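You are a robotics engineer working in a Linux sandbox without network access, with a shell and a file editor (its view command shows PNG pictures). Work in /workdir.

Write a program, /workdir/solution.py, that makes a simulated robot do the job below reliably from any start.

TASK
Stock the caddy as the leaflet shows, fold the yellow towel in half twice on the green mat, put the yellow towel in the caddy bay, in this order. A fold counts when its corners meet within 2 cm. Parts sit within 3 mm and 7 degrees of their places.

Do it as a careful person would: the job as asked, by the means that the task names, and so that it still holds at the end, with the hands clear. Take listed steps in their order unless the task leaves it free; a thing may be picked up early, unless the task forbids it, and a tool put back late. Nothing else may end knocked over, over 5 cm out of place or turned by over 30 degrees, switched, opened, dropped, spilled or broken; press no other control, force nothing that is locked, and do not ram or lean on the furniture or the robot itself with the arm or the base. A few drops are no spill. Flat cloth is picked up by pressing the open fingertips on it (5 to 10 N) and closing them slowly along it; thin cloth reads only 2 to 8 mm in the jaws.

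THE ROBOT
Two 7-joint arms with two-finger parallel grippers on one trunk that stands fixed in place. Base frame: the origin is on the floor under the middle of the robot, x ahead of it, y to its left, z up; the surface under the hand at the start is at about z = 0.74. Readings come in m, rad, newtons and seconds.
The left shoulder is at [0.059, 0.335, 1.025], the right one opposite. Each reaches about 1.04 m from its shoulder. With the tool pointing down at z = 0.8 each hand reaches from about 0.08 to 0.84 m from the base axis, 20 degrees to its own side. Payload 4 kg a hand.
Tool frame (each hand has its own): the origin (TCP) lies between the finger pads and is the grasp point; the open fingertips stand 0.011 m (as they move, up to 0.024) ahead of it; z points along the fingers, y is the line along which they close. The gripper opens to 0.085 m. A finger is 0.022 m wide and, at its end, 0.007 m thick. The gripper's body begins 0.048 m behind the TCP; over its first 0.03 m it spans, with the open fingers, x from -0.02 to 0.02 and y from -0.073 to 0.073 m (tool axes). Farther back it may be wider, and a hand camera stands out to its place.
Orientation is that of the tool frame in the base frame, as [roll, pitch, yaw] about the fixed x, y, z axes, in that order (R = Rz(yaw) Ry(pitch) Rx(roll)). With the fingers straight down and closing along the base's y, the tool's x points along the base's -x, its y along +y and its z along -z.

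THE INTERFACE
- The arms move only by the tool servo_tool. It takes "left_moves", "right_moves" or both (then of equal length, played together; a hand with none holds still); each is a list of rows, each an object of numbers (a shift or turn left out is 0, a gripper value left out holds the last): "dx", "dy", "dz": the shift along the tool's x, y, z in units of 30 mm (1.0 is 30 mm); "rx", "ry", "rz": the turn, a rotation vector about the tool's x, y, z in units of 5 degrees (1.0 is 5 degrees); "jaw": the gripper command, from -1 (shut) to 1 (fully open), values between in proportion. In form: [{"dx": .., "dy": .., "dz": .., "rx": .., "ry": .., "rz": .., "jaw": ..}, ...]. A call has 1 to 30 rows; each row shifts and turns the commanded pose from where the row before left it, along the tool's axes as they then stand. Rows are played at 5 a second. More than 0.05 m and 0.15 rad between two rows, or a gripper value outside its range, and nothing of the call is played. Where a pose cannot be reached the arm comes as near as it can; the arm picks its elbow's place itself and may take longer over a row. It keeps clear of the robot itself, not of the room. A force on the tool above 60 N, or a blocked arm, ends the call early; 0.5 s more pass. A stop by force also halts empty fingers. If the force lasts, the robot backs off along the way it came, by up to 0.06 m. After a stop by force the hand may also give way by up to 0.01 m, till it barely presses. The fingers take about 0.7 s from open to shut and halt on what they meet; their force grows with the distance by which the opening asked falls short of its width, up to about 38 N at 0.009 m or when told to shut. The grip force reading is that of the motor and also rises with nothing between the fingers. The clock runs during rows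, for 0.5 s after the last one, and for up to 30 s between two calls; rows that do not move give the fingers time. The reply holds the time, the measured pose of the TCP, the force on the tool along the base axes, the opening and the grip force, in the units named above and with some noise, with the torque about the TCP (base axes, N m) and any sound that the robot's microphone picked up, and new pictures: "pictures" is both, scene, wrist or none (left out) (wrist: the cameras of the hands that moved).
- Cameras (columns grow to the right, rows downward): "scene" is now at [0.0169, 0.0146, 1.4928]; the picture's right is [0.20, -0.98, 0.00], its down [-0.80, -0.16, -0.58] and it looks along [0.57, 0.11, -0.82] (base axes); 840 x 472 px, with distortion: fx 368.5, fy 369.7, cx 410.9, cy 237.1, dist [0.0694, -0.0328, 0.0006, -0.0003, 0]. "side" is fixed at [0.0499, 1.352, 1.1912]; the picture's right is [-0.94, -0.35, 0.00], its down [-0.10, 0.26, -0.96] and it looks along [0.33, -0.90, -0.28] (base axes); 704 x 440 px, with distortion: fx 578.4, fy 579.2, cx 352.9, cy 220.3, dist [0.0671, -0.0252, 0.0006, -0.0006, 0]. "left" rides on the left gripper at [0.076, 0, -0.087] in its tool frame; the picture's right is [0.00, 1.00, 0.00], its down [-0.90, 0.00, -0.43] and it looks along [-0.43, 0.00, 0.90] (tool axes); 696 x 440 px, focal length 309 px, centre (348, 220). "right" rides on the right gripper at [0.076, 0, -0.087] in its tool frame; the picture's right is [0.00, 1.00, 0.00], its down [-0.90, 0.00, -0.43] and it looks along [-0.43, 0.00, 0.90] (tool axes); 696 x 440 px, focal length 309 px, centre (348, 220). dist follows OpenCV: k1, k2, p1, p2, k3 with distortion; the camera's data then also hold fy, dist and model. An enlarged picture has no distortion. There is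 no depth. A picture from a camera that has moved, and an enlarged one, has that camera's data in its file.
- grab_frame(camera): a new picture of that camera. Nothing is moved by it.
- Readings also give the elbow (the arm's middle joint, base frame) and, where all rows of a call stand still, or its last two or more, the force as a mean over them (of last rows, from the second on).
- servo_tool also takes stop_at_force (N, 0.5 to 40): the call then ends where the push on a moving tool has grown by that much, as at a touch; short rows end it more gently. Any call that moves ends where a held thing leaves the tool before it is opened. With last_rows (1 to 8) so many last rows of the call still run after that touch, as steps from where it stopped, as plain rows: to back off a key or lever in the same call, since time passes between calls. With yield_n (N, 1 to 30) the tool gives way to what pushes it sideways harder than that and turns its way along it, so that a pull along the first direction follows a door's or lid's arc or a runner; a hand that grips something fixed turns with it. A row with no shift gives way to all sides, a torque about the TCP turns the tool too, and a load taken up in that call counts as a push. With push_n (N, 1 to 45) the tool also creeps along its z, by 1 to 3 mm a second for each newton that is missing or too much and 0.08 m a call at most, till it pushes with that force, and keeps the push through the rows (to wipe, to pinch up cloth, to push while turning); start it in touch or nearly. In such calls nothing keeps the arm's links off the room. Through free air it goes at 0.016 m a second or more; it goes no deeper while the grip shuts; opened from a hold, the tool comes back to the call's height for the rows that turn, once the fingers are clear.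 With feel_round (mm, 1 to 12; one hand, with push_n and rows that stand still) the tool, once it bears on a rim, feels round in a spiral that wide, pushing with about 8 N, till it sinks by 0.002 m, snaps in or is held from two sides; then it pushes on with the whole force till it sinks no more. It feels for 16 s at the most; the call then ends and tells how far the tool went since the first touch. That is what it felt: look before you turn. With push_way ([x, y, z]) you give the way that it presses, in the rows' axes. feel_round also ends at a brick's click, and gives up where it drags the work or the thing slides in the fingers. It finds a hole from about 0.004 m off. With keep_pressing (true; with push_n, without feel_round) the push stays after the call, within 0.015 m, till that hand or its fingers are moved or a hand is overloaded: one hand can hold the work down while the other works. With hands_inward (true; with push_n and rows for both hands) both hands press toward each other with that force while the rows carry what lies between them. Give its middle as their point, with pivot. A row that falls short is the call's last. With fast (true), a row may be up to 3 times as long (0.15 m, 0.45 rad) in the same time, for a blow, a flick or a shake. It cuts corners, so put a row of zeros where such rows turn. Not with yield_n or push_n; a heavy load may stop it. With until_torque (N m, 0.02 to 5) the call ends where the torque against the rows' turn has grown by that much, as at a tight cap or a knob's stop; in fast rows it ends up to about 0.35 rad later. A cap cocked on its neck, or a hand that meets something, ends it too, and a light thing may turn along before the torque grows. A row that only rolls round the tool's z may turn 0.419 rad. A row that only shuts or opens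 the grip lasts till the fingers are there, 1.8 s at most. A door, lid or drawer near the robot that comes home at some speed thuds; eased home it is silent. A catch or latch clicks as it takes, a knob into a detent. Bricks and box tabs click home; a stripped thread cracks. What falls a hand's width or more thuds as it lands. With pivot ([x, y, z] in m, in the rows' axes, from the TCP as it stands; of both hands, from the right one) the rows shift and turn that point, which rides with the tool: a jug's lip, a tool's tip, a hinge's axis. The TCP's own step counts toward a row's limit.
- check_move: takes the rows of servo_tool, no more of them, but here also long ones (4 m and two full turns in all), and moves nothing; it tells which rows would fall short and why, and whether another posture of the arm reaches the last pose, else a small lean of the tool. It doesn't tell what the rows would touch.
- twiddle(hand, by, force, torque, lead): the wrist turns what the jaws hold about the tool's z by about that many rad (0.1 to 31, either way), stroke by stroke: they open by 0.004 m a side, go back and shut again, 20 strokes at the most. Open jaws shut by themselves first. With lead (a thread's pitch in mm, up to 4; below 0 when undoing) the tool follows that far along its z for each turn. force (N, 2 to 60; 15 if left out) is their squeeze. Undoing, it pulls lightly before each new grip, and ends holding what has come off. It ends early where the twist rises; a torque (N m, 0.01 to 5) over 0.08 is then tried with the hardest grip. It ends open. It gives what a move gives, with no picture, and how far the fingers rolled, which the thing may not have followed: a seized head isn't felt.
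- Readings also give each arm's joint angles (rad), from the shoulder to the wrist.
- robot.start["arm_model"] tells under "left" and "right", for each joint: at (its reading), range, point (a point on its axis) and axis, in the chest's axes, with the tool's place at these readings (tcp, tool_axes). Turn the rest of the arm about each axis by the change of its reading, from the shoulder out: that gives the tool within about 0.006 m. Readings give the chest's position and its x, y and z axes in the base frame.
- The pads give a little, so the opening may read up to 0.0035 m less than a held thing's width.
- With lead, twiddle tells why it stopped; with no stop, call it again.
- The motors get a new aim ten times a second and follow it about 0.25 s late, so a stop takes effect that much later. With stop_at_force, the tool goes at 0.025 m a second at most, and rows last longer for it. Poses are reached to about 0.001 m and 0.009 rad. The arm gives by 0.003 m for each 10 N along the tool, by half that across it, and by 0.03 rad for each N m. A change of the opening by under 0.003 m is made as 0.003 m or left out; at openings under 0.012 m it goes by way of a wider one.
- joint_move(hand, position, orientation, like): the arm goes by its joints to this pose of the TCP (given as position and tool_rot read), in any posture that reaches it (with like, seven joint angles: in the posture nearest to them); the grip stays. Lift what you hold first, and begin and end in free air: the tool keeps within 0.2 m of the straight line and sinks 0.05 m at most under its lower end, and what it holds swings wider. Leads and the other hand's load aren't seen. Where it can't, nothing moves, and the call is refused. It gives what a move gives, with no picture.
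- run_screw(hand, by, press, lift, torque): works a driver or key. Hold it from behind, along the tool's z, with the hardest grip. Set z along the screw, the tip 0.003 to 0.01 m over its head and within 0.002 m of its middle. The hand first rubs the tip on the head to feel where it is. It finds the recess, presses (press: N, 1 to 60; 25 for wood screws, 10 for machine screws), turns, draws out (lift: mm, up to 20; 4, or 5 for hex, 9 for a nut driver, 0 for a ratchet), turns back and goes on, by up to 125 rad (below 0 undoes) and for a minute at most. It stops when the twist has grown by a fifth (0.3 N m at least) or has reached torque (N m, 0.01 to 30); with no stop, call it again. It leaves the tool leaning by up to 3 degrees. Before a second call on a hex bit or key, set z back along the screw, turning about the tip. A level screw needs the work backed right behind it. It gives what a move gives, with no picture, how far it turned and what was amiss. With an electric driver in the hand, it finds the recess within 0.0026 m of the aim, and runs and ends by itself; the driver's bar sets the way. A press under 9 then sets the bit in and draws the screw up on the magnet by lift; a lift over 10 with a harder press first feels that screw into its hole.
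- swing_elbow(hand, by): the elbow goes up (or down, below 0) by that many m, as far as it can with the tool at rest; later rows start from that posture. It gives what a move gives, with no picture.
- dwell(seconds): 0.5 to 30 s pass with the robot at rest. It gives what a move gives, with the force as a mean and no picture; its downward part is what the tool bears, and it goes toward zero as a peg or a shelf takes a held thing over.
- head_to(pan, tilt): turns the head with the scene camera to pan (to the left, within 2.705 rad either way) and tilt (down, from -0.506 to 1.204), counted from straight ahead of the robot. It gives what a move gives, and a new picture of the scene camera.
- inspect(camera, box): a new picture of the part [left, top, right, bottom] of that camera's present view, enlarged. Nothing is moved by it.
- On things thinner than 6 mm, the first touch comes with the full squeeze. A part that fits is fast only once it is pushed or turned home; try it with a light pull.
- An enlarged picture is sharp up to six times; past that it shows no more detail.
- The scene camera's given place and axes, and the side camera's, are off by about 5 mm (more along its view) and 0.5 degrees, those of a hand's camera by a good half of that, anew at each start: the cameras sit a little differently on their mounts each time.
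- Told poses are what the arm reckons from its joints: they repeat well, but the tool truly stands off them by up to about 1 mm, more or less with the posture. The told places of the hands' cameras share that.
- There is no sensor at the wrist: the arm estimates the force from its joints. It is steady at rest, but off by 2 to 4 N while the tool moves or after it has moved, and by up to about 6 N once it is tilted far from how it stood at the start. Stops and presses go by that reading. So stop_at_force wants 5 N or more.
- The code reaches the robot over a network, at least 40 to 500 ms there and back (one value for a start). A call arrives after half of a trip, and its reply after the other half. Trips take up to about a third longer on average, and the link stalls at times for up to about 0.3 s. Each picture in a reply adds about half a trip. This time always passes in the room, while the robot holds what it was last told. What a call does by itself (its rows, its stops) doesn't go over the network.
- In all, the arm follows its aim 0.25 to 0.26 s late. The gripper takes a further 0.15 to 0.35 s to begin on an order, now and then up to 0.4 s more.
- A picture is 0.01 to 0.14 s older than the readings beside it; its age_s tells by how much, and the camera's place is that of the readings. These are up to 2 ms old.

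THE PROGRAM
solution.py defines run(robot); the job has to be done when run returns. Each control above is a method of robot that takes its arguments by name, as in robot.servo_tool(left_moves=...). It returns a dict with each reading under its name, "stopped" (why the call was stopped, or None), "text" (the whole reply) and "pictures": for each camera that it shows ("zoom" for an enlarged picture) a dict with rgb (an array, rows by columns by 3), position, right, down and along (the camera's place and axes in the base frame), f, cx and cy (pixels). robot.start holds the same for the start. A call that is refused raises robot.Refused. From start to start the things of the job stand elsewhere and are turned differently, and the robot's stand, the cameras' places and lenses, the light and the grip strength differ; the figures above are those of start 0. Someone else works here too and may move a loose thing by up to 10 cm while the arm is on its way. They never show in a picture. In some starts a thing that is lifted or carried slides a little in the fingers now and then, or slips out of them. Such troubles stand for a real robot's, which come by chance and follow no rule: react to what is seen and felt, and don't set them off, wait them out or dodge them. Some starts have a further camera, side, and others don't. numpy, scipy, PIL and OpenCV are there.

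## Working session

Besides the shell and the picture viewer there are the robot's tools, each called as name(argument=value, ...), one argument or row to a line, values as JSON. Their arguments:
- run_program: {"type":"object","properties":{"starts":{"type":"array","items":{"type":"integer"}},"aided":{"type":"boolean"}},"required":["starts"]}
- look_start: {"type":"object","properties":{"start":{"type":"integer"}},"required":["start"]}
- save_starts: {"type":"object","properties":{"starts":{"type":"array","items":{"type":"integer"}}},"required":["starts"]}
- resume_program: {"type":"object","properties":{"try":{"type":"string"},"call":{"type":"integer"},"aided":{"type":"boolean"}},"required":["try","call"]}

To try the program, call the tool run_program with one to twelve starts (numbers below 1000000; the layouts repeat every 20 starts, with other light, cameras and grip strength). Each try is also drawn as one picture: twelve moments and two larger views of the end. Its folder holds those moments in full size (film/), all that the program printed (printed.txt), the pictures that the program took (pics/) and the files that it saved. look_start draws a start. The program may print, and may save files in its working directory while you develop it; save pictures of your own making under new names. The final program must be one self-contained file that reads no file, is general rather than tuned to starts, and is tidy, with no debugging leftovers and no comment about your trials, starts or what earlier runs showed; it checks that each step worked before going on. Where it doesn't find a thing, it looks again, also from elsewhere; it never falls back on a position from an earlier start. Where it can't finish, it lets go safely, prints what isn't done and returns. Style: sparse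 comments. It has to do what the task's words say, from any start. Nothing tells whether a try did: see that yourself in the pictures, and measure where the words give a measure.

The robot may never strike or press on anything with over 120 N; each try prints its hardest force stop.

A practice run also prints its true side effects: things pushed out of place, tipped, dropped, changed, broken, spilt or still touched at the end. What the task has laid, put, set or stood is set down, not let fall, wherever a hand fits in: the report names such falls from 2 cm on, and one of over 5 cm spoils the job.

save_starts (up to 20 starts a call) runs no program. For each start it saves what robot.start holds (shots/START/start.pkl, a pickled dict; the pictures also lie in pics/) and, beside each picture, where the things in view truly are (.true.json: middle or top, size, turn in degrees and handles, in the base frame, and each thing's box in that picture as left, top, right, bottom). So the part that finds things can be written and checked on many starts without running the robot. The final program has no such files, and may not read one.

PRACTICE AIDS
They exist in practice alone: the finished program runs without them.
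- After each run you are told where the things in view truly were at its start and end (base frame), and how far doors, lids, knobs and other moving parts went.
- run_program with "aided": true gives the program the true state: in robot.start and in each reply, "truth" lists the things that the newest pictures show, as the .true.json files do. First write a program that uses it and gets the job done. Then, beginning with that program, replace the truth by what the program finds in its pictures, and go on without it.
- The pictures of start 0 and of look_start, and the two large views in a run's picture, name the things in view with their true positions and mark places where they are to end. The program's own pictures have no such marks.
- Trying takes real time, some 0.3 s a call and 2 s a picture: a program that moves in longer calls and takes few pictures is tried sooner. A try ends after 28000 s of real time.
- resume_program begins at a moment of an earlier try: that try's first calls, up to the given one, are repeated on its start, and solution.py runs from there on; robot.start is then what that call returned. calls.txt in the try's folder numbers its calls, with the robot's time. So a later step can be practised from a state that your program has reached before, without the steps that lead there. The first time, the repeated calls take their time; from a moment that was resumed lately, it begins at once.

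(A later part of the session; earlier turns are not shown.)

```bash
cd /workdir && cat src/see.py src/caddy.py src/cloth.py
```

```text
class Plan:
    """A level grid of points round a centre; rows run along x and columns along y."""

    def __init__(self, centre, half, step, z):
        self.n = 2 * int(half / step) + 1
        self.step, self.z = step, z
        self.origin = np.asarray(centre[:2], float) - step * (self.n // 2)
        i, j = np.mgrid[:self.n, :self.n]
        self.points = np.dstack([self.origin[0] + step * i, self.origin[1] + step * j, np.full(i.shape, z)])

    def xy(self, cols_rows):
        return self.origin + self.step * np.asarray(cols_rows, float)[..., ::-1]

    def cell(self, xy):
        return ((np.asarray(xy, float)[..., :2] - self.origin) / self.step)[..., ::-1]

    def fill(self, polygon):
        mask = np.zeros((self.n, self.n), np.uint8)
        cv2.fillPoly(mask, [np.round(16 * self.cell(polygon)).astype(np.int32)], 1, shift=4)
        return mask > 0


def disc(r):
    return cv2.getStructuringElement(cv2.MORPH_ELLIPSE, (2 * r + 1, 2 * r + 1))


def opened(mask, r):
    return cv2.morphologyEx(mask.astype(np.uint8), cv2.MORPH_OPEN, disc(r)) > 0


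def closed(mask, r):
    return cv2.morphologyEx(mask.astype(np.uint8), cv2.MORPH_CLOSE, disc(r)) > 0


def grown(mask, r):
    return (cv2.dilate if r > 0 else cv2.erode)(mask.astype(np.uint8), disc(abs(r))) > 0


def largest(mask):
    labels, n = ndimage.label(mask)
    return labels == 1 + np.argmax(np.bincount(labels.ravel())[1:]) if n else mask


def outline(mask):
    contours = cv2.findContours(mask.astype(np.uint8), cv2.RETR_EXTERNAL, cv2.CHAIN_APPROX_NONE)[0]
    return max(contours, key=len)[:, 0].astype(float)


def chroma(rgb, blur=1.0):
    """Log ratios red over green and green over blue, and the brightness."""
    f = cv2.GaussianBlur(rgb.astype(np.float32), (0, 0), blur) + 4
    return np.log(f[..., 0] / f[..., 1]), np.log(f[..., 1] / f[..., 2]), f.mean(-1)


TABLE, MAT, FLOOR, BLOCK = 0.74, 0.742, 0.744, 0.770
BORE_TOP = BLOCK - 0.003
HOLES = np.array([[127.0, 82.3, 18.4], [127.0, 23.1, 18.4], [127.0, -38.0, 21.4], [127.0, -90.2, 6.9],
                  [65.7, 78.4, 16.4], [65.7, 20.3, 13.8], [65.7, -32.0, 7.3], [65.7, -82.1, 7.3]]) / 1000
BAY, BLOCK_MIDDLE, CADDY_HALF = np.array([-0.056, 0.0]), np.array([0.096, 0.0]), np.array([0.158, 0.111])


def placed(pose, points):
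    """Points of a frame with this x, y and turn."""
    return np.asarray(points, float) @ turn(UP, pose[2])[:2, :2].T + pose[:2]


def local(pose, xy):
    return (xy - pose[:2]) @ turn(UP, pose[2])[:2, :2]


def ring(n):
    return heading(np.arange(n) * 2 * np.pi / n).T


def caddy_guess(view):
    """The caddy's pose from its red bay and dark holes, and how well they match."""
    plan = Plan((0.55, -0.1), 0.5, 0.004, 0.76)
    rg, gb, light = chroma(view.sample(plan.points), 0.6)
    red = np.clip((rg - gb - 0.2) / 0.3, 0, 1) * (light > 15)
    model = Plan((0, 0), 0.22, plan.step, 0)
    best = (-1.0,)
    for angle in np.radians(np.arange(-40, 41, 4)):
        box = lambda x0, x1, y: model.fill(placed([0, 0, angle], [(x0, -y), (x1, -y), (x1, y), (x0, y)])).astype(np.float32)
        bay, rest = box(-0.152, 0.03, 0.105), box(-0.18, 0.15, 0.135) - box(-0.158, 0.04, 0.111)
        score = cv2.filter2D(red, -1, bay / bay.sum() - rest / rest.sum(), borderType=cv2.BORDER_CONSTANT)
        best = max(best, (float(score.max()), *plan.points.reshape(-1, 3)[score.argmax(), :2], angle))
    return np.array(best[1:]), best[0]


def bore(view, light, centre, radius, reach=0.003):
    """The middle of the dark bore near this place, and the share of its rim that was seen."""
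    dirs, steps = ring(48), np.arange(-reach - 0.001, reach + 0.00101, 0.0002)
    xy = centre + dirs[:, None] * (radius + steps)[:, None]
    rise = ndimage.gaussian_filter1d(view.sample(np.dstack([xy, np.full(xy.shape[:2], BORE_TOP)]), light), 2.5, order=1)[:, 5:-5]
    edge, strength = steps[5:-5][rise.argmax(1)], rise.max(1)
    weight = clear = np.clip(strength / 0.012, 0, 1) ** 2
    design = np.c_[dirs, np.ones(len(dirs))]
    for scale in (0.002, 0.001, 0.0006, 0.0005):
        fit = np.linalg.solve(design.T * weight @ design + np.diag([0.01, 0.01, 1.0]), design.T * weight @ edge)
        weight = clear / (1 + ((edge - design @ fit) / scale) ** 4)
    return centre + fit[:2], float(weight.mean())


def find_holes(view, pose, empty, reach=0.015, sway=0.0):
    """The middles of those empty holes that show clearly, by their numbers."""
    light = np.log(view.rgb[..., :2].astype(np.float32).mean(-1) + 8)
    plan = Plan(placed(pose, BLOCK_MIDDLE), 0.13 + reach, 0.001, BORE_TOP)
    level = cv2.GaussianBlur(view.sample(plan.points, light), (0, 0), 1.2)
    slopes = [np.tanh(s / 0.04) for s in np.gradient(level)]
    model, dirs, best = Plan((0, 0), 0.125, plan.step, 0), ring(60), (-1e9,)
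    for angle in pose[2] + np.arange(-sway, sway + 0.001, 0.025):
        kernels = np.zeros((2, model.n, model.n), np.float32)
        for x, y, r in HOLES[empty]:
            cols, rows = np.round(model.cell(placed([0, 0, angle], (x, y) - BLOCK_MIDDLE) + r * dirs)).astype(int).T
            kernels[:, rows, cols] = dirs.T
        score = sum(cv2.filter2D(s, -1, k) for s, k in zip(slopes, kernels))[130:-130, 130:-130]
        best = max(best, (float(score.max()), *plan.points[130:-130, 130:-130].reshape(-1, 3)[score.argmax(), :2], angle))
    found = {}
    for i in empty:
        centre = placed(np.array(best[1:]), HOLES[i, :2] - BLOCK_MIDDLE)
        for span in (0.004, 0.002):
            centre, seen = bore(view, light, centre, HOLES[i, 2], span)
        if seen > 0.6:
            found[i] = centre
    return found


def fitted(pose, found):
    """The caddy's pose through the holes that were found; with few of them it keeps its turn."""
    holes, seen = HOLES[list(found), :2], np.array(list(found.values()))
    misfit = lambda q: np.r_[(placed(q, holes) - seen).ravel(), 0.012 * (q[2] - pose[2])]
    return least_squares(misfit, pose, loss="soft_l1", f_scale=0.001).x


def mount_error(views, pose):
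    """How a hand's camera really sits, as a shift and a turn in its own axes, from several views of the holes."""
    seen = []
    for view in views:
        found = find_holes(view, pose, range(len(HOLES)), 0.025, 0.08)
        if len(found) >= 4:
            seen.append((view, list(found), view.project([at(xy, BORE_TOP) for xy in found.values()])))
    if len(seen) < 3:
        return None

    def misfit(q):
        parts = [(v.corrected(q[:6]).project(np.c_[placed(q[6:], HOLES[i, :2]), np.full(len(i), BORE_TOP)]) - px).ravel() for v, i, px in seen]
        return np.concatenate(parts + [1.5 * q[:6] / [0.002, 0.002, 0.004, 0.003, 0.003, 0.003]])

    q = least_squares(misfit, np.r_[np.zeros(6), pose], x_scale=0.001, loss="soft_l1", f_scale=1.5).x
    return q[:6], q[6:]


MAT_HALF = np.array([0.22, 0.21])
SIDES = (0.298, 0.326)
AREA = 0.295 * 0.32


def left_of(v):
    return np.array([-v[1], v[0]])


def find_mat(view):
    """The middle of the green mat, and how well it matches."""
    plan = Plan((0.55, 0.2), 0.55, 0.004, MAT)
    rg, _, light = chroma(view.sample(plan.points), 0.6)
    green = np.clip((0.1 - rg) / 0.08, 0, 1) * (light > 15)
    offset = np.abs(Plan((0, 0), 0.26, plan.step, 0).points[..., :2]) - MAT_HALF
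    inner, outer = ((offset.max(-1) // 0.03 == k).astype(np.float32) for k in (-1, 0))
    score = cv2.filter2D(green, -1, inner / inner.sum() - outer / outer.sum(), borderType=cv2.BORDER_CONSTANT)
    return plan.points.reshape(-1, 3)[score.argmax(), :2], float(score.max())


class Cloth:
    """The towel's outline on a level plan, anticlockwise in steps of 2 mm; within masks what may belong to it."""

    def __init__(self, view, mat, plan, within=True):
        self.plan = plan
        around = Plan(mat, 0.19, 0.004, MAT)
        rg, gb, light = chroma(view.sample(around.points), 0.5)
        green = (light > 15) & (rg < np.percentile(rg[light > 15], 10) + 0.06)
        mat_rg, mat_gb = np.median(rg[green]), np.median(gb[green])
        rg, gb, self.light = chroma(view.sample(plan.points))
        rg, gb = rg - mat_rg, gb - mat_gb
        on_mat = (np.abs(plan.points[..., :2] - mat) < MAT_HALF - 0.015).all(-1)
        yellow = (gb > 0.42) & (rg > 0.12) & (rg < 0.65) | on_mat & (rg > 0.18) & (gb > 0.15)
        self.mask = ndimage.binary_fill_holes(largest(closed(opened(yellow & within, 2), 2)))
        self.area = self.mask.sum() * plan.step ** 2
        self.found = self.area > 0.0006
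        if not self.found:
            return
        self.depth = ndimage.distance_transform_edt(self.mask) * plan.step
        rim = ndimage.gaussian_filter1d(plan.xy(outline(self.mask)), 1.5, axis=0, mode="wrap")
        if np.sum(rim[:, 0] * np.roll(rim[:, 1], -1) - rim[:, 1] * np.roll(rim[:, 0], -1)) < 0:
            rim = rim[::-1]
        run = np.r_[0, np.cumsum(np.linalg.norm(np.diff(rim, axis=0), axis=1))]
        self.rim = np.c_[tuple(np.interp(np.arange(0, run[-1], 0.002), run, c) for c in rim.T)]
        self.centre = plan.points[self.mask][:, :2].mean(0)

    def inside(self, xy):
        c = self.plan.cell(xy)
        return ndimage.map_coordinates(self.depth, [c[..., 1], c[..., 0]], order=1)

    def bend(self, k):
        """The left turn of the outline at each point, between chords of k points."""
        a, b = self.rim - np.roll(self.rim, k, 0), np.roll(self.rim, -k, 0) - self.rim
        return np.arctan2(a[:, 0] * b[:, 1] - a[:, 1] * b[:, 0], (a * b).sum(1))

    def tips(self):
        """Points that stick out: index on the outline, and how much each is like a free corner."""
        near, mid, far = self.bend(6), self.bend(14), self.bend(30)
        both = near + mid
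        peaks = np.flatnonzero((both == ndimage.maximum_filter1d(both, 21, mode="wrap")) & (both > 0.7))
        odd = ((near - 1.4) ** 2 + (mid - 1.5) ** 2 + (far - 1.55) ** 2) / 0.35 ** 2
        return [(i, float(np.exp(-odd[i] / 2))) for i in peaks]

    def inward(self, i):
        n = len(self.rim)
        return left_of(unit(self.rim[(i + 14) % n] - self.rim[i - 14]))

    def stray(self, i, j):
        """How far the outline from i on to j strays from a straight line."""
        part = np.roll(self.rim, -i, 0)[:(j - i) % len(self.rim) + 1]
        return float(np.abs((part - part[0]) @ left_of(unit(part[-1] - part[0]))).max())

    def farthest(self, way, near=None, reach=1.0):
        """The point of the outline that lies farthest this way, within reach of near; None if there is none."""
        rim = self.rim[np.linalg.norm(self.rim - (self.centre if near is None else near), axis=1) < reach] if self.found else []
        return rim[np.argmax(rim @ way)] if len(rim) else None

    def edge_before(self, xy, inward):
        """Where a fingertip that slides inward through xy first meets the cloth."""
        along, aside = (self.rim - xy) @ inward, (self.rim - xy) @ left_of(inward)
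        lane = (np.abs(aside) < 0.011) & (along > -0.04) & (along < 0.02)
        return xy + inward * (along[lane].min() if lane.any() else -0.008)

    def foothold(self, corner, closing, w):
        """The point nearest to the corner at which both fingertips rest on cloth."""
        grid = corner + np.mgrid[-0.07:0.07:0.002, -0.07:0.07:0.002].reshape(2, -1).T
        tips = np.array([s * (w / 2 + 0.003) * closing + t * left_of(closing) for s in (-1, 1) for t in (-0.007, 0.007)])
        lack = np.maximum(0.003 - self.inside(grid[:, None] + tips), 0).sum(1)
        return grid[np.argmin(np.linalg.norm(grid - corner, axis=1) + 12 * lack)]

    def legs(self, i):
        """Where the straight stretches of the outline on both sides of point i end."""
        n = len(self.rim)
        reach = [max(k for k in range(5, min(155, n // 2), 5) if k == 5 or self.stray(*(i, (i + s * k) % n)[::s]) < 0.007) for s in (1, -1)]
        return (i + reach[0]) % n, (i - reach[1]) % n

    def quad(self):
        """The corners, anticlockwise, of the four straight lines along the middle parts of the outline's sides."""
        angle = np.radians(cv2.minAreaRect(self.rim.astype(np.float32))[2])
        ends = [np.argmax(self.rim @ heading(angle + np.pi / 4 + k * np.pi / 2)) for k in range(4)]
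        lines = []
        for i, j in zip(np.roll(ends, 1), ends):
            n = max((j - i) % len(self.rim), 5)
            vx, vy, x, y = cv2.fitLine(np.roll(self.rim, -i, 0)[n // 8:n - n // 8].astype(np.float32), cv2.DIST_L1, 0, 1e-4, 1e-4).ravel()
            lines.append(np.cross((x, y, 1), (x + vx, y + vy, 1)))
        corners = np.cross(lines, np.roll(lines, -1, 0))
        return corners[:, :2] / (corners[:, 2:] + 1e-12)

    def flaws(self):
        """How far the outline stays short of each of these corners, and how far it strays from the lines at most."""
        quad = self.quad()
        stray = max(abs(cv2.pointPolygonTest(quad.astype(np.float32), tuple(map(float, p)), True)) for p in self.rim)
        return np.linalg.norm(self.rim - quad[:, None], axis=-1).min(1), stray

    def reach(self, xy, way, lanes):
        """How far the cloth reaches this way from xy, as the median over lanes given by their shifts from xy."""
        found = []
        for shift in lanes:
            d = self.rim - xy - shift
            found += [(d @ way)[np.abs(d @ left_of(way)) < 0.002].max(initial=-1)]
        return float(np.median(found))

    def box(self):
        """The sides of the smallest rectangle round it, short one first."""
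        return np.sort(cv2.minAreaRect(self.rim.astype(np.float32))[1])
```

```bash
cd /workdir && cat src/parts.py src/shop.py
```

```text
# Colours as log(R/G), log(G/B) and log brightness, each less that of the table's wood, and the spread of the brightness.
BLACK, WHITE, CHROME, STEEL = (-0.14, -0.33, -0.75, 0.35), (-0.19, -0.35, 0.25, 0.3), (0.04, -0.08, -0.45, 0.35), (-0.12, -0.28, 0.1, 0.6)
BLUE, NAVY, YELLOW, RED = (-0.62, -0.9, -0.5, 0.4), (-0.15, -0.55, -0.6, 0.4), (0.02, 1.05, -0.05, 0.4), (0.7, 0.25, -0.75, 0.4)
GREEN, LABEL, HOLLOW = (-0.8, 0.15, -0.42, 0.4), (-0.25, -0.08, -0.2, 0.4), (0.0, -0.1, -1.4, 0.35)


class Kind:
    """A round part: the height of its foot and of the grip, and its profile from the foot up as height, radius (mm) and colour."""

    def __init__(self, name, foot, grip, *profile):
        self.name, self.foot, self.grip = name, foot, grip
        self.z, self.r = (np.array([p[k] for p in profile]) / 1000 for k in (0, 1))
        self.colours = [p[2] for p in profile[1:]]
        self.height, self.radius = self.z.max(), self.r.max()
        self.held = 2 * self.radius_at(grip - 0.003)
        self.freed = max(self.held, 2 * self.r[self.z > grip].max()) + 0.01

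    def radius_at(self, z):
        return np.interp(z, self.z, self.r, left=0, right=0)

    def shows(self, points, slope):
        """Which of its points are not hidden by the part itself, seen from x at this slope."""
        s = np.arange(0.001, 0.14, 0.002)
        ray = points[:, None] + s[:, None] * [np.cos(slope), 0, np.sin(slope)]
        return (np.hypot(ray[..., 0], ray[..., 1]) > self.radius_at(ray[..., 2]) - 0.0003).all(1)

    @functools.cache
    def looks(self, slope):
        """Points of the skin with their colours, and of the edges with their normals, as seen from x at this slope."""
        skin, edges = [], []
        for z0, z1, r0, r1, colour in zip(self.z, self.z[1:], self.r, self.r[1:], self.colours):
            if colour:
                for d in ring(8):
                    facing = unit([d[0] * (z1 - z0), d[1] * (z1 - z0), r0 - r1]) @ [np.cos(slope), 0, np.sin(slope)]
                    skin.append((*d * (r0 + r1) / 2, (z0 + z1) / 2, *colour, facing - 0.15))
            edges += [(0, s * self.radius_at(z), z, 0, s, 0) for z in np.arange(z0 + 0.003, z1, 0.006 / max(np.cos(slope), 0.1)) for s in (-1, 1)]
            edges += [(*d * r0, z0, *d, 0) for d in ring(6 + 2 * int(r0 / 0.0025))]
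        skin, edges = np.array(skin), np.array(edges)
        return skin[self.shows(skin[:, :3], slope) & (skin[:, 7] > 0)], edges[self.shows(edges[:, :3], slope)]


OIL = Kind("oil bottle", TABLE, 0.062, (0, 18), (22, 18, NAVY), (63, 18, NAVY), (70, 18, BLUE), (85, 10, BLUE), (85, 12.7, None), (98, 12.7, BLACK), (98, 0, BLACK))
STABILIZER = Kind("stabilizer bottle", TABLE, 0.072, (0, 21), (25, 21, YELLOW), (75, 21, None), (81, 21, YELLOW), (98, 10, YELLOW), (98, 12.7, None),
                  (112, 12.5, BLACK), (112, 0, BLACK))
JAR = Kind("grease jar", TABLE, 0.056, (0, 16), (16, 16, STEEL), (46, 16, LABEL), (46, 17, None), (57.5, 16.7, GREEN), (58, 0, GREEN))
SOCKET = Kind("plug socket", TABLE, 0.058, (0, 13.5), (59, 13.5, CHROME), (63, 11.3, None), (63, 4.7, STEEL), (63, 1.5, HOLLOW), (63, 0, HOLLOW))
GAUGE = Kind("tire gauge", FLOOR, 0.086, (25, 6), (60, 6, RED), (97, 6, RED), (110, 8, CHROME), (117, 9, CHROME), (127, 5, None), (127, 0, STEEL))
PLUG = Kind("spark plug", FLOOR, 0.072, (28, 11), (40, 11, None), (46, 7, None), (62, 6, WHITE), (77, 6, WHITE), (78, 3, WHITE), (86, 3, None), (86, 0, STEEL))
LEAFLET = (OIL, OIL, STABILIZER, GAUGE, JAR, SOCKET, PLUG, PLUG)


class PartsView:
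    """A hand camera's picture, made ready for matching the parts' looks."""

    def __init__(self, view, wood_at, opening=MAX_OPEN):
        self.view = view
        rg, gb, light = chroma(view.rgb, 0.7)
        colour = np.dstack([rg, gb, np.log(light)])
        rows, cols = np.indices(light.shape)
        self.free = ((rows < 255) | (rows < 390) & (np.abs(cols - 348) < 1200 * opening)).astype(np.float32)
        table = Plan(wood_at, 0.16, 0.005, TABLE).points
        wood = view.sample(table, colour)[view.sample(table, self.free) > 0.9]
        wood = wood[(np.abs(wood[:, :2] - (0.33, 0.42)) < 0.2).all(1)]
        colour -= np.median(wood, 0) if len(wood) > 50 else (0.33, 0.42, 4.8)
        colour[..., :2] *= np.clip((colour[..., 2:] + 1.8) / 0.7, 0, 1)
        self.image = np.dstack([np.maximum(colour, -1.4), self.free])

    def match(self, kind, xy, slack):
        """For a part standing at each xy: how well its colours and its edges show, and how much of it is in view."""
        toward = self.view.pos[:2] - xy
        far = np.linalg.norm(toward, axis=1)
        slopes = np.round(np.arctan2(self.view.pos[2] - kind.foot - 0.8 * kind.height, far), 1)
        u = (toward + 1e-9) / (far[:, None] + 1e-9)
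        out = np.zeros((3, len(xy)))
        for slope in np.unique(slopes[slopes > 0.3]):
            i = np.flatnonzero(slopes == slope)

            def sample(p):
                level = xy[i, None] + u[i, None] * p[:, :1] + u[i, None, ::-1] * [-1, 1] * p[:, 1:2]
                return self.view.sample(np.dstack([level, np.tile(kind.foot + p[:, 2], (len(i), 1))]), self.image)

            skin, edges = kind.looks(slope)
            seen = sample(skin)
            unlike = (((seen[..., :2] - skin[:, 3:5]) / 0.2) ** 2).sum(-1) + ((seen[..., 2] - skin[:, 5]) / skin[:, 6]) ** 2
            inner, outer = (sample(edges[:, :3] + s * slack * edges[:, 3:]) for s in (-1, 1))
            step = np.tanh(np.linalg.norm((inner - outer)[..., :3], axis=-1) / 0.35) * (inner[..., 3] * outer[..., 3] > 0.99)
            weight = seen[..., 3] * skin[:, 7] / skin[:, 7].sum()
            out[:, i] = (weight * np.minimum(unlike, 10)).sum(1), step.mean(1), weight.sum(1)
        return out


def likeness(views, kind, xy, slack):
    unlike, edges, seen = sum(v.match(kind, xy, slack) for v in views)
    return np.exp(-(unlike + 2) / (seen + 0.2) / 2) * edges / (seen + 0.2)


def pinpoint(views, kind, xy):
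    """Where the part near xy stands exactly, and how well it matches."""
    for half, step, slack in ((0.005, 0.001, 0.0015), (0.0015, 0.00025, 0.0008)):
        grid = Plan(xy, half, step, 0).points[..., :2]
        flat = grid.reshape(-1, 2)
        score = sum(v.match(kind, flat, slack)[1] for v in views) if step < 0.001 else likeness(views, kind, flat, slack)
        xy = flat[ndimage.gaussian_filter(score.reshape(grid.shape[:2]), 0.8, mode="nearest").argmax()]
    return xy, float(likeness(views, kind, xy[None], 0.0015)[0])


def find_parts(views, kinds, centre, caddy):
    """The likeliest places of these parts outside the caddy, as pairs of kind and place."""
    plan = Plan(centre, 0.3, 0.0025, 0)
    xy = plan.points.reshape(-1, 3)[:, :2]
    keep = (np.abs(local(caddy, xy)) > CADDY_HALF + 0.005).any(1) & (np.abs(xy[:, 1] - centre[1]) < 0.2)
    peaks = []
    for kind in set(kinds):
        score = np.zeros((plan.n, plan.n))
        score.flat[keep] = likeness(views, kind, xy[keep], 0.002)
        peaks += [(score.flat[i], kind, xy[i]) for i in np.flatnonzero((score == ndimage.maximum_filter(score, 15)) & (score > 0.08))]
    found = []
    for _, kind, xy in sorted(peaks, key=lambda p: -p[0]):
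        if sum(k is kind for k, _ in found) < kinds.count(kind) and all(norm(xy - q) > kind.radius + k.radius - 0.003 for k, q in found):
            found.append((kind, pinpoint(views, kind, xy)[0]))
    return found


class Unfinished(Exception):
    pass


class Bench(Body):
    """The robot at the table: where things stand, and moves that keep clear of them."""

    def __init__(self, robot):
        super().__init__(robot)
        self.mount = {h: np.zeros(6) for h in HANDS}
        self.caddy = None
        self.loose, self.stocked = [], []

    def look(self, hand):
        return View(self.note(self.robot.grab_frame(camera=hand))["pictures"][hand]).corrected(self.mount[hand])

    def hole(self, i):
        return placed(self.caddy, HOLES[i, :2])

    def posts(self):
        """What stands on the table, as upright cylinders; the strip behind the caddy is left to the leaflet."""
        parts = self.loose + [(LEAFLET[i], self.hole(i)) for i in self.stocked]
        walls = np.r_[np.linspace((-1, 1), (1, 1), 24), np.linspace((-1, -1), (1, -1), 24), np.linspace((-1, -1), (-1, 1), 18)] * (CADDY_HALF - 0.008)
        return np.array([(*xy, kind.radius, FLOOR + kind.height) for kind, xy in parts] + [(*xy, 0.008, 0.774) for xy in placed(self.caddy, walls)] +
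                        [(*placed(self.caddy, (0.27 + 0.27 * (z - TABLE), y)), 0.02, z) for y in np.arange(-0.3, 0.2, 0.02) for z in (0.8, 0.9, 1.005)])

    def route(self, hand, p, R, w, load=None):
        """Waypoints up, across and down to a pose, as low as the things on the table allow; load is the radius and the drop of a held part."""
        posts, ends = self.posts(), ((self.pos(hand), self.rot(hand)), (p, R))
        for z in np.arange(min(q[2] for q, _ in ends), 1.2, 0.015):
            tops = [(q, S) if z <= q[2] else (at(q, z), reaching(hand, at(q, z), *yaw_lean(S))) for q, S in ends]
            line = np.linspace(*(unwound(hand, *top) for top in tops), 24)[1:-1]
            balls = np.concatenate([hand_balls(q[:3], down(q[3], q[4:]), max(w, self.width(hand))) for q in line])
            if gap_to_posts(balls, posts) > 0.015 and (not load or gap_to_posts(np.c_[line[:, :2], line[:, 2] - load[1], np.zeros(len(line))], posts + [0, 0, load[0] + 0.01, 0]) > 0.015):
                break
        return [tops[0], (*tops[1], None if load else w), (p, R)]

    def fly(self, hand, p, R, w, speed=0.24):
        self.go({hand: self.route(hand, p, R, w)}, speed)
        return norm(self.pos(hand) - p) < 0.004

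    def park(self, hand):
        p = at(self.caddy[:2] + (-0.05, 0.42), 1.05) if hand == "left" else np.array([0.42, self.caddy[1] - 0.25, 1.05])
        self.fly(hand, p, reaching(hand, p, outward(hand, p) + np.pi), MAX_OPEN)

    def scene_views(self):
        """Pictures of the table from the head, turned more and more ways."""
        yield View(self.note(self.robot.grab_frame(camera="scene"))["pictures"]["scene"])
        aside = {h: at((0.35, 1.5 * SHOULDER[h][1]), 1.12) for h in HANDS}
        self.go({h: [self.leaning(h, at(self.pos(h), 1.12)), (p, reaching(h, p, outward(h, p) + np.pi))] for h, p in aside.items()})
        for pan in (0.0, -0.5, 0.5):
            yield View(self.note(self.robot.head_to(pan=pan, tilt=0.95))["pictures"]["scene"])

    def find_caddy(self):
        for view in self.scene_views():
            self.caddy, match = caddy_guess(view)
            if match > 0.7:
                return
        raise Unfinished("the caddy was not found")

    def calibrate(self, hand):
        """Looks at the caddy's empty holes from several sides, which places both the caddy and the hand's camera."""
        self.park(HANDS[hand == "left"])
        for attempt in range(3):
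            block, views = at(placed(self.caddy, BLOCK_MIDDLE), BLOCK), []
            for yaw, distance in ((-1.5, 0.13), (0, 0.2), (1.5, 0.13), (-0.7, 0.16), (0.7, 0.16))[:3 + 2 * attempt]:
                self.fly(hand, *eye_pose(hand, block, outward(hand, block) + np.pi + yaw, distance), MAX_OPEN)
                views.append(self.look(hand))
            fit = mount_error(views, self.caddy)
            if fit:
                self.mount[hand], self.caddy = fit
                return
            self.park(hand)
            self.find_caddy()
        raise Unfinished("the caddy's holes were not found")


class Stocker(Bench):
    """Moves the parts into the caddy with the right hand."""

    def parts_view(self):
        return PartsView(self.look("right"), placed(self.caddy, (0.04, -0.23)), self.width("right"))

    def survey_parts(self):
        wanted = [kind for i, kind in enumerate(LEAFLET) if i not in self.stocked]
        views = []
        for y in (-0.235, -0.17, -0.3):
            for x in (0.16, 0.02, -0.13):
                self.fly("right", *eye_pose("right", at(placed(self.caddy, (x, y)), 0.8), np.pi / 2, 0.31, 0.0), MAX_OPEN)
                views.append(self.parts_view())
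            self.loose = find_parts(views, wanted, placed(self.caddy, (0.03, -0.21)), self.caddy)
            if len(self.loose) == len(wanted):
                break
        plugs = [xy for kind, xy in self.loose if kind is PLUG]
        if len(plugs) == 2:
            self.rack_turn = bearing(plugs[0] - plugs[1])

    def plan_grip(self, i, xy):
        """The hand's orientation at the part and at its hole, such that both are in reach and clear of the other things."""
        kind, posts = LEAFLET[i], self.posts()

        def ways(p, w, lean, yaws):
            for yaw in yaws:
                R = down(yaw, -lean * heading(yaw))
                if abs(roll("right", p, yaw)) < 2.5 and in_reach("right", p, R, 0.02) and in_reach("right", p + 0.06 * UP, R, 0.01):
                    gap = min(gap_to_posts(hand_balls(p - s * R[:, 2], R, w), posts[(posts[:, 3] > 0.78)]) for s in (0, 0.03, 0.06))
                    yield 0.05 * abs(roll("right", p, yaw)) + 100 * max(0, 0.015 - gap), yaw, R

        # The leaflet shows the plugs' flats along the caddy's sides.
        twist = self.caddy[2] - self.rack_turn if kind is PLUG else 0.0
        yaws, options = np.radians(np.arange(0, 360, 10)), []
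        for lean in (0, 0.1, -0.1, 0.2, -0.2, 0.3, -0.3, 0.4, -0.4, 0.5, 0.6):
            if options and min(o[0] for o in options) < abs(lean):
                break
            takes = ways(at(xy, kind.foot + kind.grip), kind.freed + 0.008, lean, yaws)
            puts = list(ways(at(self.hole(i), FLOOR + kind.grip), kind.freed, lean, yaws + twist))
            options += [(a[0] + b[0] + abs(lean) + 0.02 * abs(a[1] - b[1]), a[2], b[2]) for a in takes for b in puts
                        if kind is not PLUG or abs(wrap(6 * (b[1] - a[1] - twist))) < 0.1]
        if not options:
            raise Unfinished("the " + kind.name + " is out of reach")
        return min(options, key=lambda o: o[0])[1:]

    def holds_part(self, kind):
        return abs(self.width("right") - kind.held) < 0.004

    def back_off(self, kind):
        p, R = self.pos("right"), self.rot("right")
        self.move("right", w=kind.freed)
        self.move("right", p - max(0.065, kind.height - kind.grip + 0.045) * R[:, 2], speed=0.1)

    def take(self, kind, xy, R):
        above = at(xy, kind.foot + kind.height)
        self.fly("right", *eye_pose("right", above, yaw_lean(R)[0], 0.09, 0.07), 0.07)
        views = [self.parts_view()]
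        xy, match = pinpoint(views, kind, xy)
        log("   top", kind.name, mm(xy), "%.2f" % match)
        w = kind.freed + 0.008
        self.fly("right", at(xy, kind.foot + kind.grip) - 0.075 * R[:, 2], R, max(w, 0.05), speed=0.15)
        views.append(self.parts_view())
        xy, match = pinpoint(views, kind, xy)
        last = likeness(views[1:], kind, xy[None], 0.0015)[0]
        log("   near", (1000 * xy).round(1), "%.2f %.2f" % (match, last))
        if match < 0.07 or last < 0.03:
            return False
        p = at(xy, kind.foot + kind.grip)
        self.go({"right": [(p - 0.06 * R[:, 2], R, w), (None,), (p,)]}, speed=0.1)
        if norm(self.pos("right") - p) < 0.003:
            self.move("right", w=0.0)
        log("   shut", self.width("right"), self.force("right"), mm(self.pos("right") - p))
        if not self.holds_part(kind):
            self.back_off(kind)
            return False
        self.move("right", p + 0.035 * UP, speed=0.08)
        return self.holds_part(kind)

    def sight_hole(self, i):
        """Updates the caddy's pose from the holes that the right hand's camera sees; False if they aren't there."""
        empty = [j for j in range(len(HOLES)) if j not in self.stocked]
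        found = find_holes(self.look("right"), self.caddy, empty, 0.008)
        log("   holes", {j: (1000 * (xy - self.hole(j))).round(1).tolist() for j, xy in found.items()})
        if found:
            self.caddy = fitted(self.caddy, found)
        return bool(found)

    def put(self, i, R):
        kind = LEAFLET[i]
        self.go({"right": self.route("right", at(self.hole(i), BLOCK + 0.018 + kind.grip), R, kind.held, (kind.radius, kind.grip))}, speed=0.15)
        if not self.holds_part(kind):
            return False
        self.sight_hole(i)
        seated = lambda: self.pos("right")[2] - kind.grip < FLOOR + 0.013
        for _ in range(3):
            self.move("right", at(self.hole(i), BLOCK + 0.014 + kind.grip), R, speed=0.05)
            self.move("right", at(self.hole(i), FLOOR - 0.002 + kind.grip), speed=0.025, stop_at_force=7)
            log("   in", mm(self.pos("right") - at(self.hole(i), FLOOR + kind.grip)), self.force("right"), self.width("right"))
            if not self.holds_part(kind):
                return False
            if not seated():
                self.play({"right": [{"jaw": -1}] * 3}, push_n=8, feel_round=5, push_way=(R.T @ -UP).tolist())
                log("   felt", mm(self.pos("right") - at(self.hole(i), FLOOR + kind.grip)))
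            if seated():
                self.back_off(kind)
                return True
            self.move("right", self.pos("right") + 0.015 * UP, speed=0.05)
            self.sight_hole(i)
        raise Unfinished("the " + kind.name + " would not go into its hole")

    def stands_in_hole(self, i):
        """Looks whether the part is in its hole, and takes the caddy's place from it."""
        kind = copy.copy(LEAFLET[i])
        kind.foot = FLOOR
        view = self.parts_view()
        xy, match = pinpoint([view], kind, self.hole(i))
        log("   stands", (1000 * (xy - self.hole(i))).round(1), "%.2f" % match)
        return match > 0.03

    def stock_part(self, i):
        kind = LEAFLET[i]
        for _ in range(5):
            places = [j for j, (k, _) in enumerate(self.loose) if k is kind]
            if places:
                xy = self.loose.pop(places[0])[1]
                take, put = self.plan_grip(i, xy)
                self.loose.append((kind, xy))
                log("==", i, kind.name, self.state["clock"], [np.degrees([yaw_lean(R)[0], norm(yaw_lean(R)[1])]).round().tolist() for R in (take, put)])
                taken = self.take(kind, xy, take)
                if taken:
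                    self.loose.pop()
                if taken and self.put(i, put) and self.stands_in_hole(i):
                    self.stocked.append(i)
                    return
            self.survey_parts()
        raise Unfinished("the " + kind.name + " is not in the caddy")

    def stock(self):
        self.rack_turn = np.pi / 2
        self.survey_parts()
        log("loose", [(k.name[:4], mm(xy)) for k, xy in self.loose])
        for i in range(len(LEAFLET)):
            self.stock_part(i)
```

```bash
cd /workdir && cat exp/dbg.py exp/res.py exp/r2.py exp/r3.py exp/w3.py mk.sh mont.py
```

```text
def log(*a):
    import re
    with open("log.txt", "a") as f:
        print(re.sub(r"np.float64\(([^)]*)\)", r"\1", " ".join(map(str, a))).split("; the commanded")[0], file=f)


def thing(b, name):
    for t in b.state.get("truth", []):
        if t["name"] == name:
            return t


def towel(b):
    return thing(b, "yellow towel")


def mm(v):
    return np.round(np.asarray(v, float) * 1000).astype(int).tolist()


def show(b, tag="", hands=HANDS):
    s = b.state
    log(tag, "t", s["clock"], (s.get("stopped") or "")[:70])
    for h in hands:
        y, l = yaw_lean(b.rot(h))
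        log("   ", h, mm(s[h + "_position"]), "yaw %.0f lean %.0f" % (np.degrees(y), np.degrees(norm(l))), "F", s[h + "_force"], "w", s[h + "_gripper_width"], "g", s[h + "_grasp_force"])
    t = towel(b)
    if t:
        log("    towel", mm(t["own_corners"]), t["lies_open"], t["top_z"])


def snap(b, name, reply, cam):
    cv2.imwrite(name + ".jpg", reply["pictures"][cam]["rgb"][:, :, ::-1])


STARTS = {0: [0.508, 0.193, 1.005], 1: [0.45, 0.095, 1.029], 2: [0.453, 0.084, 1.061], 3: [0.452, 0.084, 1.046], 4: [0.527, 0.132, 0.983], 5: [0.376, 0.025, 1.019], 6: [0.446, 0.108, 1.071], 7: [0.416, 0.197, 1.076], 8: [0.447, 0.108, 1.051], 9: [0.376, 0.011, 0.992], 10: [0.437, 0.143, 1.067], 11: [0.449, 0.097, 1.047], 12: [0.454, 0.074, 1.091], 13: [0.52, 0.159, 1.017], 14: [0.455, 0.068, 1.055], 15: [0.451, 0.093, 1.083], 16: [0.514, 0.176, 1.03], 17: [0.505, 0.2, 1.036], 18: [0.375, 0.033, 1.035], 19: [0.449, 0.097, 1.035]}


def which(robot):
    return min(STARTS, key=lambda k: norm(np.subtract(STARTS[k], robot.start["left_position"])))


def drawing(name, v, c, marks=()):
    im = v.sample(c.plan.points)[:, :, ::-1].copy()
    for p in marks:
        cv2.circle(im, tuple(map(int, c.plan.cell(p))), 5, (255, 0, 0), 2)
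    im = im[::-1, ::-1].copy()
    n = c.plan.n - 1
    for i, q in c.tips():
        p = (n - c.plan.cell(c.rim[i])).astype(int)
        cv2.circle(im, tuple(map(int, p)), 3, (0, 0, 255), 1)
        cv2.putText(im, '%d' % (q * 100), (int(p[0]) + 4, int(p[1])), 0, 0.45, (255, 255, 255), 1)
    im = im[50:-50, 50:-50].copy()
    cv2.putText(im, '%.2f' % (c.area / .09), (320, 16), 0, 0.6, (255, 255, 255), 2)
    cv2.imwrite(name + ".jpg", im)


_note = Body.note


def note(self, reply):
    for line in reply.get("text", "").split("\n"):
        if not line.startswith(("clock", "left_", "right_", "chest", "head", "left joints", "right joints", "taken")) and "times; it has" not in line and "stops so far" not in line and line:
            log("      >", reply.get("clock"), line[:260])
    return _note(self, reply)


Body.note = note


def report(b):
    ts = b.state.get("truth", [])
    c = thing(b, "tractor caddy")
    if c:
        pose = np.r_[c["centre"][:2], np.radians(c["yaw"] + 90)]
        for t in ts:
            if "foot_top_z" in t and t is not c:
                d = local(pose, np.array(t["centre"][:2])) - HOLES[:, :2]
                i = np.argmin(np.linalg.norm(d, axis=1))
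                log("TRUE", t["name"][:12], i, mm(d[i]), t["foot_top_z"][0], t["tilt"], t["yaw"] if "spark" in t["name"] else "")


ROUNDS = 12


def nearest_corner(b, p):
    t = towel(b)
    if not t:
        return None
    d = np.array(t["own_corners"])[:, :len(p)] - p
    i = int(np.argmin(np.linalg.norm(d, axis=1)))
    return i, mm(d[i])


def hanging(b):
    b.note(b.robot.grab_frame(camera="scene"))
    t = towel(b)
    if t:
        log("   hanging", mm(np.array(t["own_corners"]) - [0, 0, MAT]))


def aims(b, grips):
    t = towel(b)
    if t:
        c = np.array(t["own_corners"])[:, :2]
        log("   aims", {h: [(mm((p - g.xy - g.w / 2 * g.closing) @ g.closing), mm((p - g.xy) @ left_of(g.closing))) for p in c] for h, g in grips.items()}, [(round(g.yaw, 2), g.side) for g in grips.values()])


def gaps(b, tag, way, side, fresh=False):
    if fresh:
        b.note(b.robot.grab_frame(camera="scene"))
    t = towel(b)
    if not t:
        return log("   gaps", tag, "no truth")
    c = np.array(t["own_corners"])
    d = np.linalg.norm(c[:, None] - c, axis=-1)
    q = np.c_[c[:, :2] @ way, c[:, :2] @ side, c[:, 2] - MAT]
    if d.max() < 0.1:
        o = np.argsort(q[:, 2])
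        log("   gaps", tag, "max", mm(d.max()), [(int(i), mm(q[i] - q[o[0]] * [1, 1, 0])) for i in o])
    else:
        pairs = min((((0, 1), (2, 3)), ((0, 3), (1, 2))), key=lambda p: d[p[0]] + d[p[1]])
        pairs = [sorted(p, key=lambda i: q[i, 2]) for p in sorted(pairs, key=lambda p: -q[p[0], 1])]
        log("   gaps", tag, [((int(i), int(j)), mm(q[j] - q[i])) for i, j in pairs])


def zoom(b, h, name, box=(98, 60, 598, 380)):
    r = b.note(b.robot.inspect(camera=h, box=list(box)))
    cv2.imwrite(name + ".jpg", r["pictures"]["zoom"]["rgb"][:, :, ::-1])


def corner_zoom(b, cloth, name=None):
    import pickle
    px = b.view.project(at(cloth.farthest(unit((1, 1))) - 0.015, MAT + 0.005))
    box = [int(px[0] - 58), int(px[1] - 37), int(px[0] + 58), int(px[1] + 37)]
    r = b.note(b.robot.inspect(camera="left", box=box))
    v = View(r["pictures"]["zoom"]).corrected(b.mount["left"])
    name = name or "cz%02d" % b.round
    pickle.dump((r["pictures"]["zoom"], b.mount["left"], towel(b) and towel(b)["own_corners"]), open(name + ".pkl", "wb"))
    cv2.imwrite(name + ".jpg", v.rgb[:, :, ::-1])


def resumed(robot):
    b = Folder(robot)
    m, c, mat = CAL
    b.mount, b.caddy, b.mat = {h: np.array(x) for h, x in zip(HANDS, m)}, np.array(c), np.array(mat)
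    b.stocked = list(range(8))
    b.dice, b.let_go_at, b.round = np.random.default_rng(0), [], 0
    for h in HANDS:
        if b.width(h) < 0.012:
            b.jaw[h] = -1.0
    return b


def C(b):
    return np.array(towel(b)["own_corners"])


def side_zoom(b, name, p, half=0.13):
    if not hasattr(b, "side"):
        b.side = View(b.robot.grab_frame(camera="side")["pictures"]["side"])
    px = b.side.project(p)
    k = half * b.side.K[0, 0] / norm(p - b.side.pos)
    zoom(b, "side", name, [int(px[0] - k), int(px[1] - 0.62 * k), int(px[0] + k), int(px[1] + 0.62 * k)])


def run(robot):
    b = Folder(robot)
    view = View(robot.start["pictures"]["scene"])
    b.find_caddy()
    guess = b.caddy
    for h in HANDS:
        b.calibrate(h)
    b.mat = find_mat(view)[0] + (b.caddy - guess)[:2]
    log("cal", [b.mount[h].round(5).tolist() for h in HANDS], b.caddy.round(4).tolist(), b.mat.round(4).tolist())
    b.stocked = list(range(8))
    try:
        b.fold()
    except Unfinished as e:
        log("UNFINISHED", e)
    bay = at(placed(b.caddy, BAY), FLOOR)
    b.park("right")
    b.fly("left", *eye_pose("left", bay, outward("left", bay) + np.pi, 0.2, 0.0), MAX_OPEN)
    cv2.imwrite("it99.jpg", b.look("left").sample(Plan(bay, 0.19, 0.001, 0.75).points)[::-1, ::-1, ::-1])
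    gaps(b, "end", X, Y)


class Job(Stocker, Folder):
    pass


def run(robot):
    b = Job(robot)
    view = View(robot.start["pictures"]["scene"])
    b.find_caddy()
    guess = b.caddy
    for h in HANDS:
        b.calibrate(h)
    b.mat = find_mat(view)[0] + (b.caddy - guess)[:2]
    log("cal", [b.mount[h].round(5).tolist() for h in HANDS], b.caddy.round(4).tolist(), b.mat.round(4).tolist())
    try:
        b.stock()
        b.park("right")
        b.note(robot.grab_frame(camera="scene"))
        report(b)
        b.fold()
    except Unfinished as e:
        log("UNFINISHED", e)
    bay = at(placed(b.caddy, BAY), FLOOR)
    b.park("right")
    b.fly("left", *eye_pose("left", bay, outward("left", bay) + np.pi, 0.2, 0.0), MAX_OPEN)
    cv2.imwrite("it99.jpg", b.look("left").sample(Plan(bay, 0.19, 0.001, 0.75).points)[::-1, ::-1, ::-1])
    gaps(b, "end", X, Y)


def trace(b, tag, box=(258, 215, 438, 330), pic=True):
    b.n = getattr(b, "n", 0) + 1
    if pic:
        zoom(b, "left", "t%02d" % b.n, box)
    b.note(b.robot.grab_frame(camera="scene"))
    t = towel(b)
    if t and not hasattr(b, "order"):
        b.order = list(np.argsort(C(b)[:, 2] + 1e-4 * np.arange(4)))
    c = C(b)[b.order] - [0, 0, MAT]
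    log("%02d" % b.n, tag, [round(1000 * b.width(h), 1) for h in HANDS], mm(b.fingertips("left") - [0, 0, MAT]), mm(c), "max", mm(np.linalg.norm(c[:, None] - c, axis=-1).max()))


_ways = Grip.ways


def outward_ways(self, hand, *a, **k):
    found = _ways(self, hand, *a, **k)
    return [w for w in found if hand == "right" or np.sin(w.yaw) < 0] or found


Grip.ways = outward_ways


def clamp(self, grips):
    for h, d in zip(HANDS, V["depth"]):
        grips[h].w = d + 0.007
    self.go({h: [(*g.heeled(g.w, z), g.w) for z in (0.035, 0.01)] for h, g in grips.items()}, speed=0.1)
    paths = {}
    for h, g in grips.items():
        widths = np.linspace(g.w, 0.005, V.get("n", 8))
        shifts = np.linspace(0, V["drift"], len(widths))
        poses = [(g.heeled(v, 0.01)[0] + at(s * g.closing, 0), g.heeled(v, 0.01)[1]) for v, s in zip(widths, shifts)]
        paths[h] = [(*poses[0], g.w)] * 5 + [(*p, w) for p, w in zip(poses, [*widths[1:-1], 0.0, 0.0])] + [(None,)] * 3
    self.go(paths, push_n=V["force"])
    trace(self, "shut")
    self.go({h: [(self.pos(h) + 0.02 * UP,)] for h in grips}, speed=0.04)
    trace(self, "up")


Folder.clamp = clamp


def run(robot):
    b = resumed(robot)
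    cloth = b.survey_towel()
    log(V)
    trace(b, "before", pic=False)
    drop = b.take_square(cloth) + 0.026 - V["depth"][0] - V["drift"]
    bar = Bar(b)
    end = np.array([max(b.mat[0] - 0.16, 0.41), b.mat[1] - 0.06])
    bar.go((bar.middle + 0.03 * X, 0.08), (bar.middle + 0.09 * X, drop + 0.02), (end + (drop + 0.02) * X, drop + 0.05), angle=np.pi / 2, speed=0.1)
    trace(b, "hang", pic=False)
    bar.lay(end, -X, drop, 0.012, 0.012)
    b.go({h: [(b.pos(h) - at(0.01 * X, 0), None, 0.02)] + [(None,)] * 4 + [(b.pos(h) - at(0.01 * X, -0.03),)] for h in HANDS}, speed=0.06)
    trace(b, "off", box=(258, 150, 438, 265))
#!/bin/bash
cat "$@" > /workdir/solution.py
python3 -m py_compile /workdir/solution.py
import sys, glob, cv2, numpy as np, os
# usage: mont.py run[,run] cols width pattern...
cols=int(sys.argv[2]); W=int(sys.argv[3]); H=int(W*float(os.environ.get('AR',0.6)))
fs=[]
for r in sys.argv[1].split(','):
  for d in ([r] if os.path.isdir(r) else [f'runs/{r}'] if os.path.isdir(f'runs/{r}') else sorted(glob.glob(f'runs/{r}*'))):
    for p in sys.argv[4:]:
        fs+=sorted(glob.glob(f'{d}/pics/{p}*.png')) or sorted(glob.glob(f'{d}/{p}*.png')) or sorted(glob.glob(f'{d}/{p}*.jpg'))
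ims=[]
for f in fs:
    im=cv2.imread(f); s=min(W/im.shape[1],H/im.shape[0])
    im=cv2.resize(im,None,fx=s,fy=s,interpolation=cv2.INTER_AREA if s<1 else cv2.INTER_CUBIC)
    c=np.zeros((H,W,3),np.uint8); c[:min(H,im.shape[0]),:min(W,im.shape[1])]=im[:H,:W]
    n=f.split('/')[1].split('start')[-1]+':'+os.path.basename(f)[:-4]
    cv2.putText(c,n,(4,14),0,0.45,(0,0,0),3); cv2.putText(c,n,(4,14),0,0.45,(255,255,255),1)
    ims.append(c)
while len(ims)%cols: ims.append(np.zeros((H,W,3),np.uint8))
cv2.imwrite(os.environ.get('OUT','tmp/m.png'),np.vstack([np.hstack(ims[i:i+cols]) for i in range(0,len(ims),cols)]))
print(len(fs))
```

```bash
cd /workdir && grep -n "" runs/040_start0/log.txt | sed -n 1,90p | cut -c1-220; echo ------; grep -n "" runs/040_start7/log.txt | sed -n 1,60p | cut -c1-220
```

```text
1:cal [[0.00371, -0.00107, 0.00325, 0.00161, 0.00185, 0.00055], [-3e-05, -0.00044, 0.00247, 0.00069, -7e-05, -1e-05]] [0.5747, -0.0098, -0.0012] [0.6067, 0.3342]
2:loose [('oil ', [643, -261]), ('grea', [554, -247]), ('spar', [460, -230]), ('oil ', [755, -240]), ('spar', [460, -182]), ('tire', [460, -278]), ('stab', [402, -228]), ('plug', [328, -202])]
3:== 0 oil bottle 43.8 [[-170.0, 11.0], [-150.0, 11.0]]
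4:   top oil bottle [642, -260] 0.20
5:   near [ 642.3 -260.4] 0.28 0.19
6:   shut 0.0357 [ 0.6 -0.9  1.4] [0, 0, 0]
7:   holes {2: [0.2, -0.5], 3: [0.6, -0.8]}
8:   in [0, 0, 0] [ 0.5 -0.7  3.5] 0.0357
9:   stands [0.3 0.8] 0.17
10:== 1 oil bottle 77.2 [[-170.0, 6.0], [-120.0, 6.0]]
11:   top oil bottle [755, -239] 0.18
12:   near [ 755.5 -238.9] 0.28 0.19
13:   shut 0.0357 [ 1.2 -1.5 -0.3] [0, 0, 0]
14:   holes {4: [0.2, 0.8]}
15:   in [1, 0, 0] [ 1.2 -1.1  4.1] 0.0357
16:   stands [0.5 0.7] 0.13
17:== 2 stabilizer bottle 100.4 [[-170.0, 0.0], [-120.0, 0.0]]
18:   top stabilizer bottle [403, -228] 0.19
19:   near [ 401.3 -227.9] 0.30 0.17
20:   shut 0.0415 [-0.8 -0.1  0. ] [0, -1, 1]
21:   holes {4: [0.6, -0.0], 5: [-0.1, -0.1], 6: [-0.3, 0.0]}
22:   in [1, 0, 0] [-2.1  1.3  5.9] 0.0415
23:   stands [0.3 0.5] 0.12
24:== 3 tire gauge 124.8 [[-120.0, 0.0], [-100.0, 0.0]]
25:   top tire gauge [460, -278] 0.20
26:   near [ 459.5 -277.9] 0.30 0.19
27:   shut 0.0128 [-1.4 -0.5  0.6] [0, 0, 0]
28:   holes {5: [-0.1, 0.0], 6: [-0.2, 0.2], 7: [-0.1, 0.1]}
29:   in [0, 0, 0] [ 0.2 -0.1  3.7] 0.0128
30:   stands [0.  0.8] 0.17
31:== 4 grease jar 147.8 [[-170.0, 0.0], [-170.0, 0.0]]
32:   top grease jar [553, -246] 0.25
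33:   near [ 553.3 -246.1] 0.38 0.23
34:   shut 0.0336 [0.6 1.1 2.4] [0, 0, 0]
35:   holes {5: [-0.0, -0.6], 6: [0.2, -0.5], 7: [0.2, -0.7]}
36:   in [0, 0, 0] [-1.  -0.7  4.4] 0.0336
37:   stands [-0.5  0.5] 0.11
38:== 5 plug socket 170.3 [[-160.0, 6.0], [140.0, 6.0]]
39:   top plug socket [322, -196] 0.00
40:   near [ 315.3 -194.9] 0.00 0.00
41:UNFINISHED the plug socket is not in the caddy
42:   gaps end [((0, 3), [74, 51, 0]), ((1, 2), [-14, 6, 9])]
------
1:cal [[0.00035, -0.00291, 0.00256, 0.00037, 0.00024, 8e-05], [-4e-05, 0.00086, 0.00101, -6e-05, -0.00028, -0.00012]] [0.4748, -0.0097, -0.0011] [0.5028, 0.3423]
2:loose [('grea', [509, -232]), ('oil ', [576, -187]), ('oil ', [441, -336]), ('spar', [359, -230]), ('spar', [359, -182]), ('stab', [526, -339]), ('tire', [360, -278]), ('plug', [307, -170])]
3:== 0 oil bottle 58.0 [[-160.0, 0.0], [-150.0, 0.0]]
4:   top oil bottle [576, -186] 0.21
5:   near [ 576.  -186.5] 0.32 0.22
6:   shut 0.0357 [ 0.2 -1.3  0.7] [0, 0, 1]
7:   holes {1: [-0.5, -0.6], 2: [-0.5, -0.6], 3: [-0.5, -0.8]}
8:   in [0, 0, 1] [-1.7 -0.6  4.2] 0.0357
9:   stands [1. 1.] 0.12
10:== 1 oil bottle 99.5 [[180.0, 0.0], [-120.0, 0.0]]
11:   top oil bottle [441, -335] 0.22
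12:   near [ 441.3 -335.2] 0.33 0.22
13:   shut 0.0352 [1.3 1.  2.6] [-1, 1, 0]
14:   holes {4: [0.3, -0.3]}
15:   in [0, 0, 0] [-1.7  0.   4.5] 0.0352
16:   stands [0.8 2.5] 0.10
17:== 2 stabilizer bottle 120.8 [[180.0, 0.0], [-120.0, 0.0]]
18:   top stabilizer bottle [526, -339] 0.21
19:   near [ 526.3 -339.2] 0.27 0.15
20:   shut 0.0421 [-0.3  0.3  0.7] [0, 1, 0]
21:UNFINISHED the stabilizer bottle is not in the caddy
22:   gaps end [((0, 3), [129, 22, 1]), ((1, 2), [2, -16, 11])]
```

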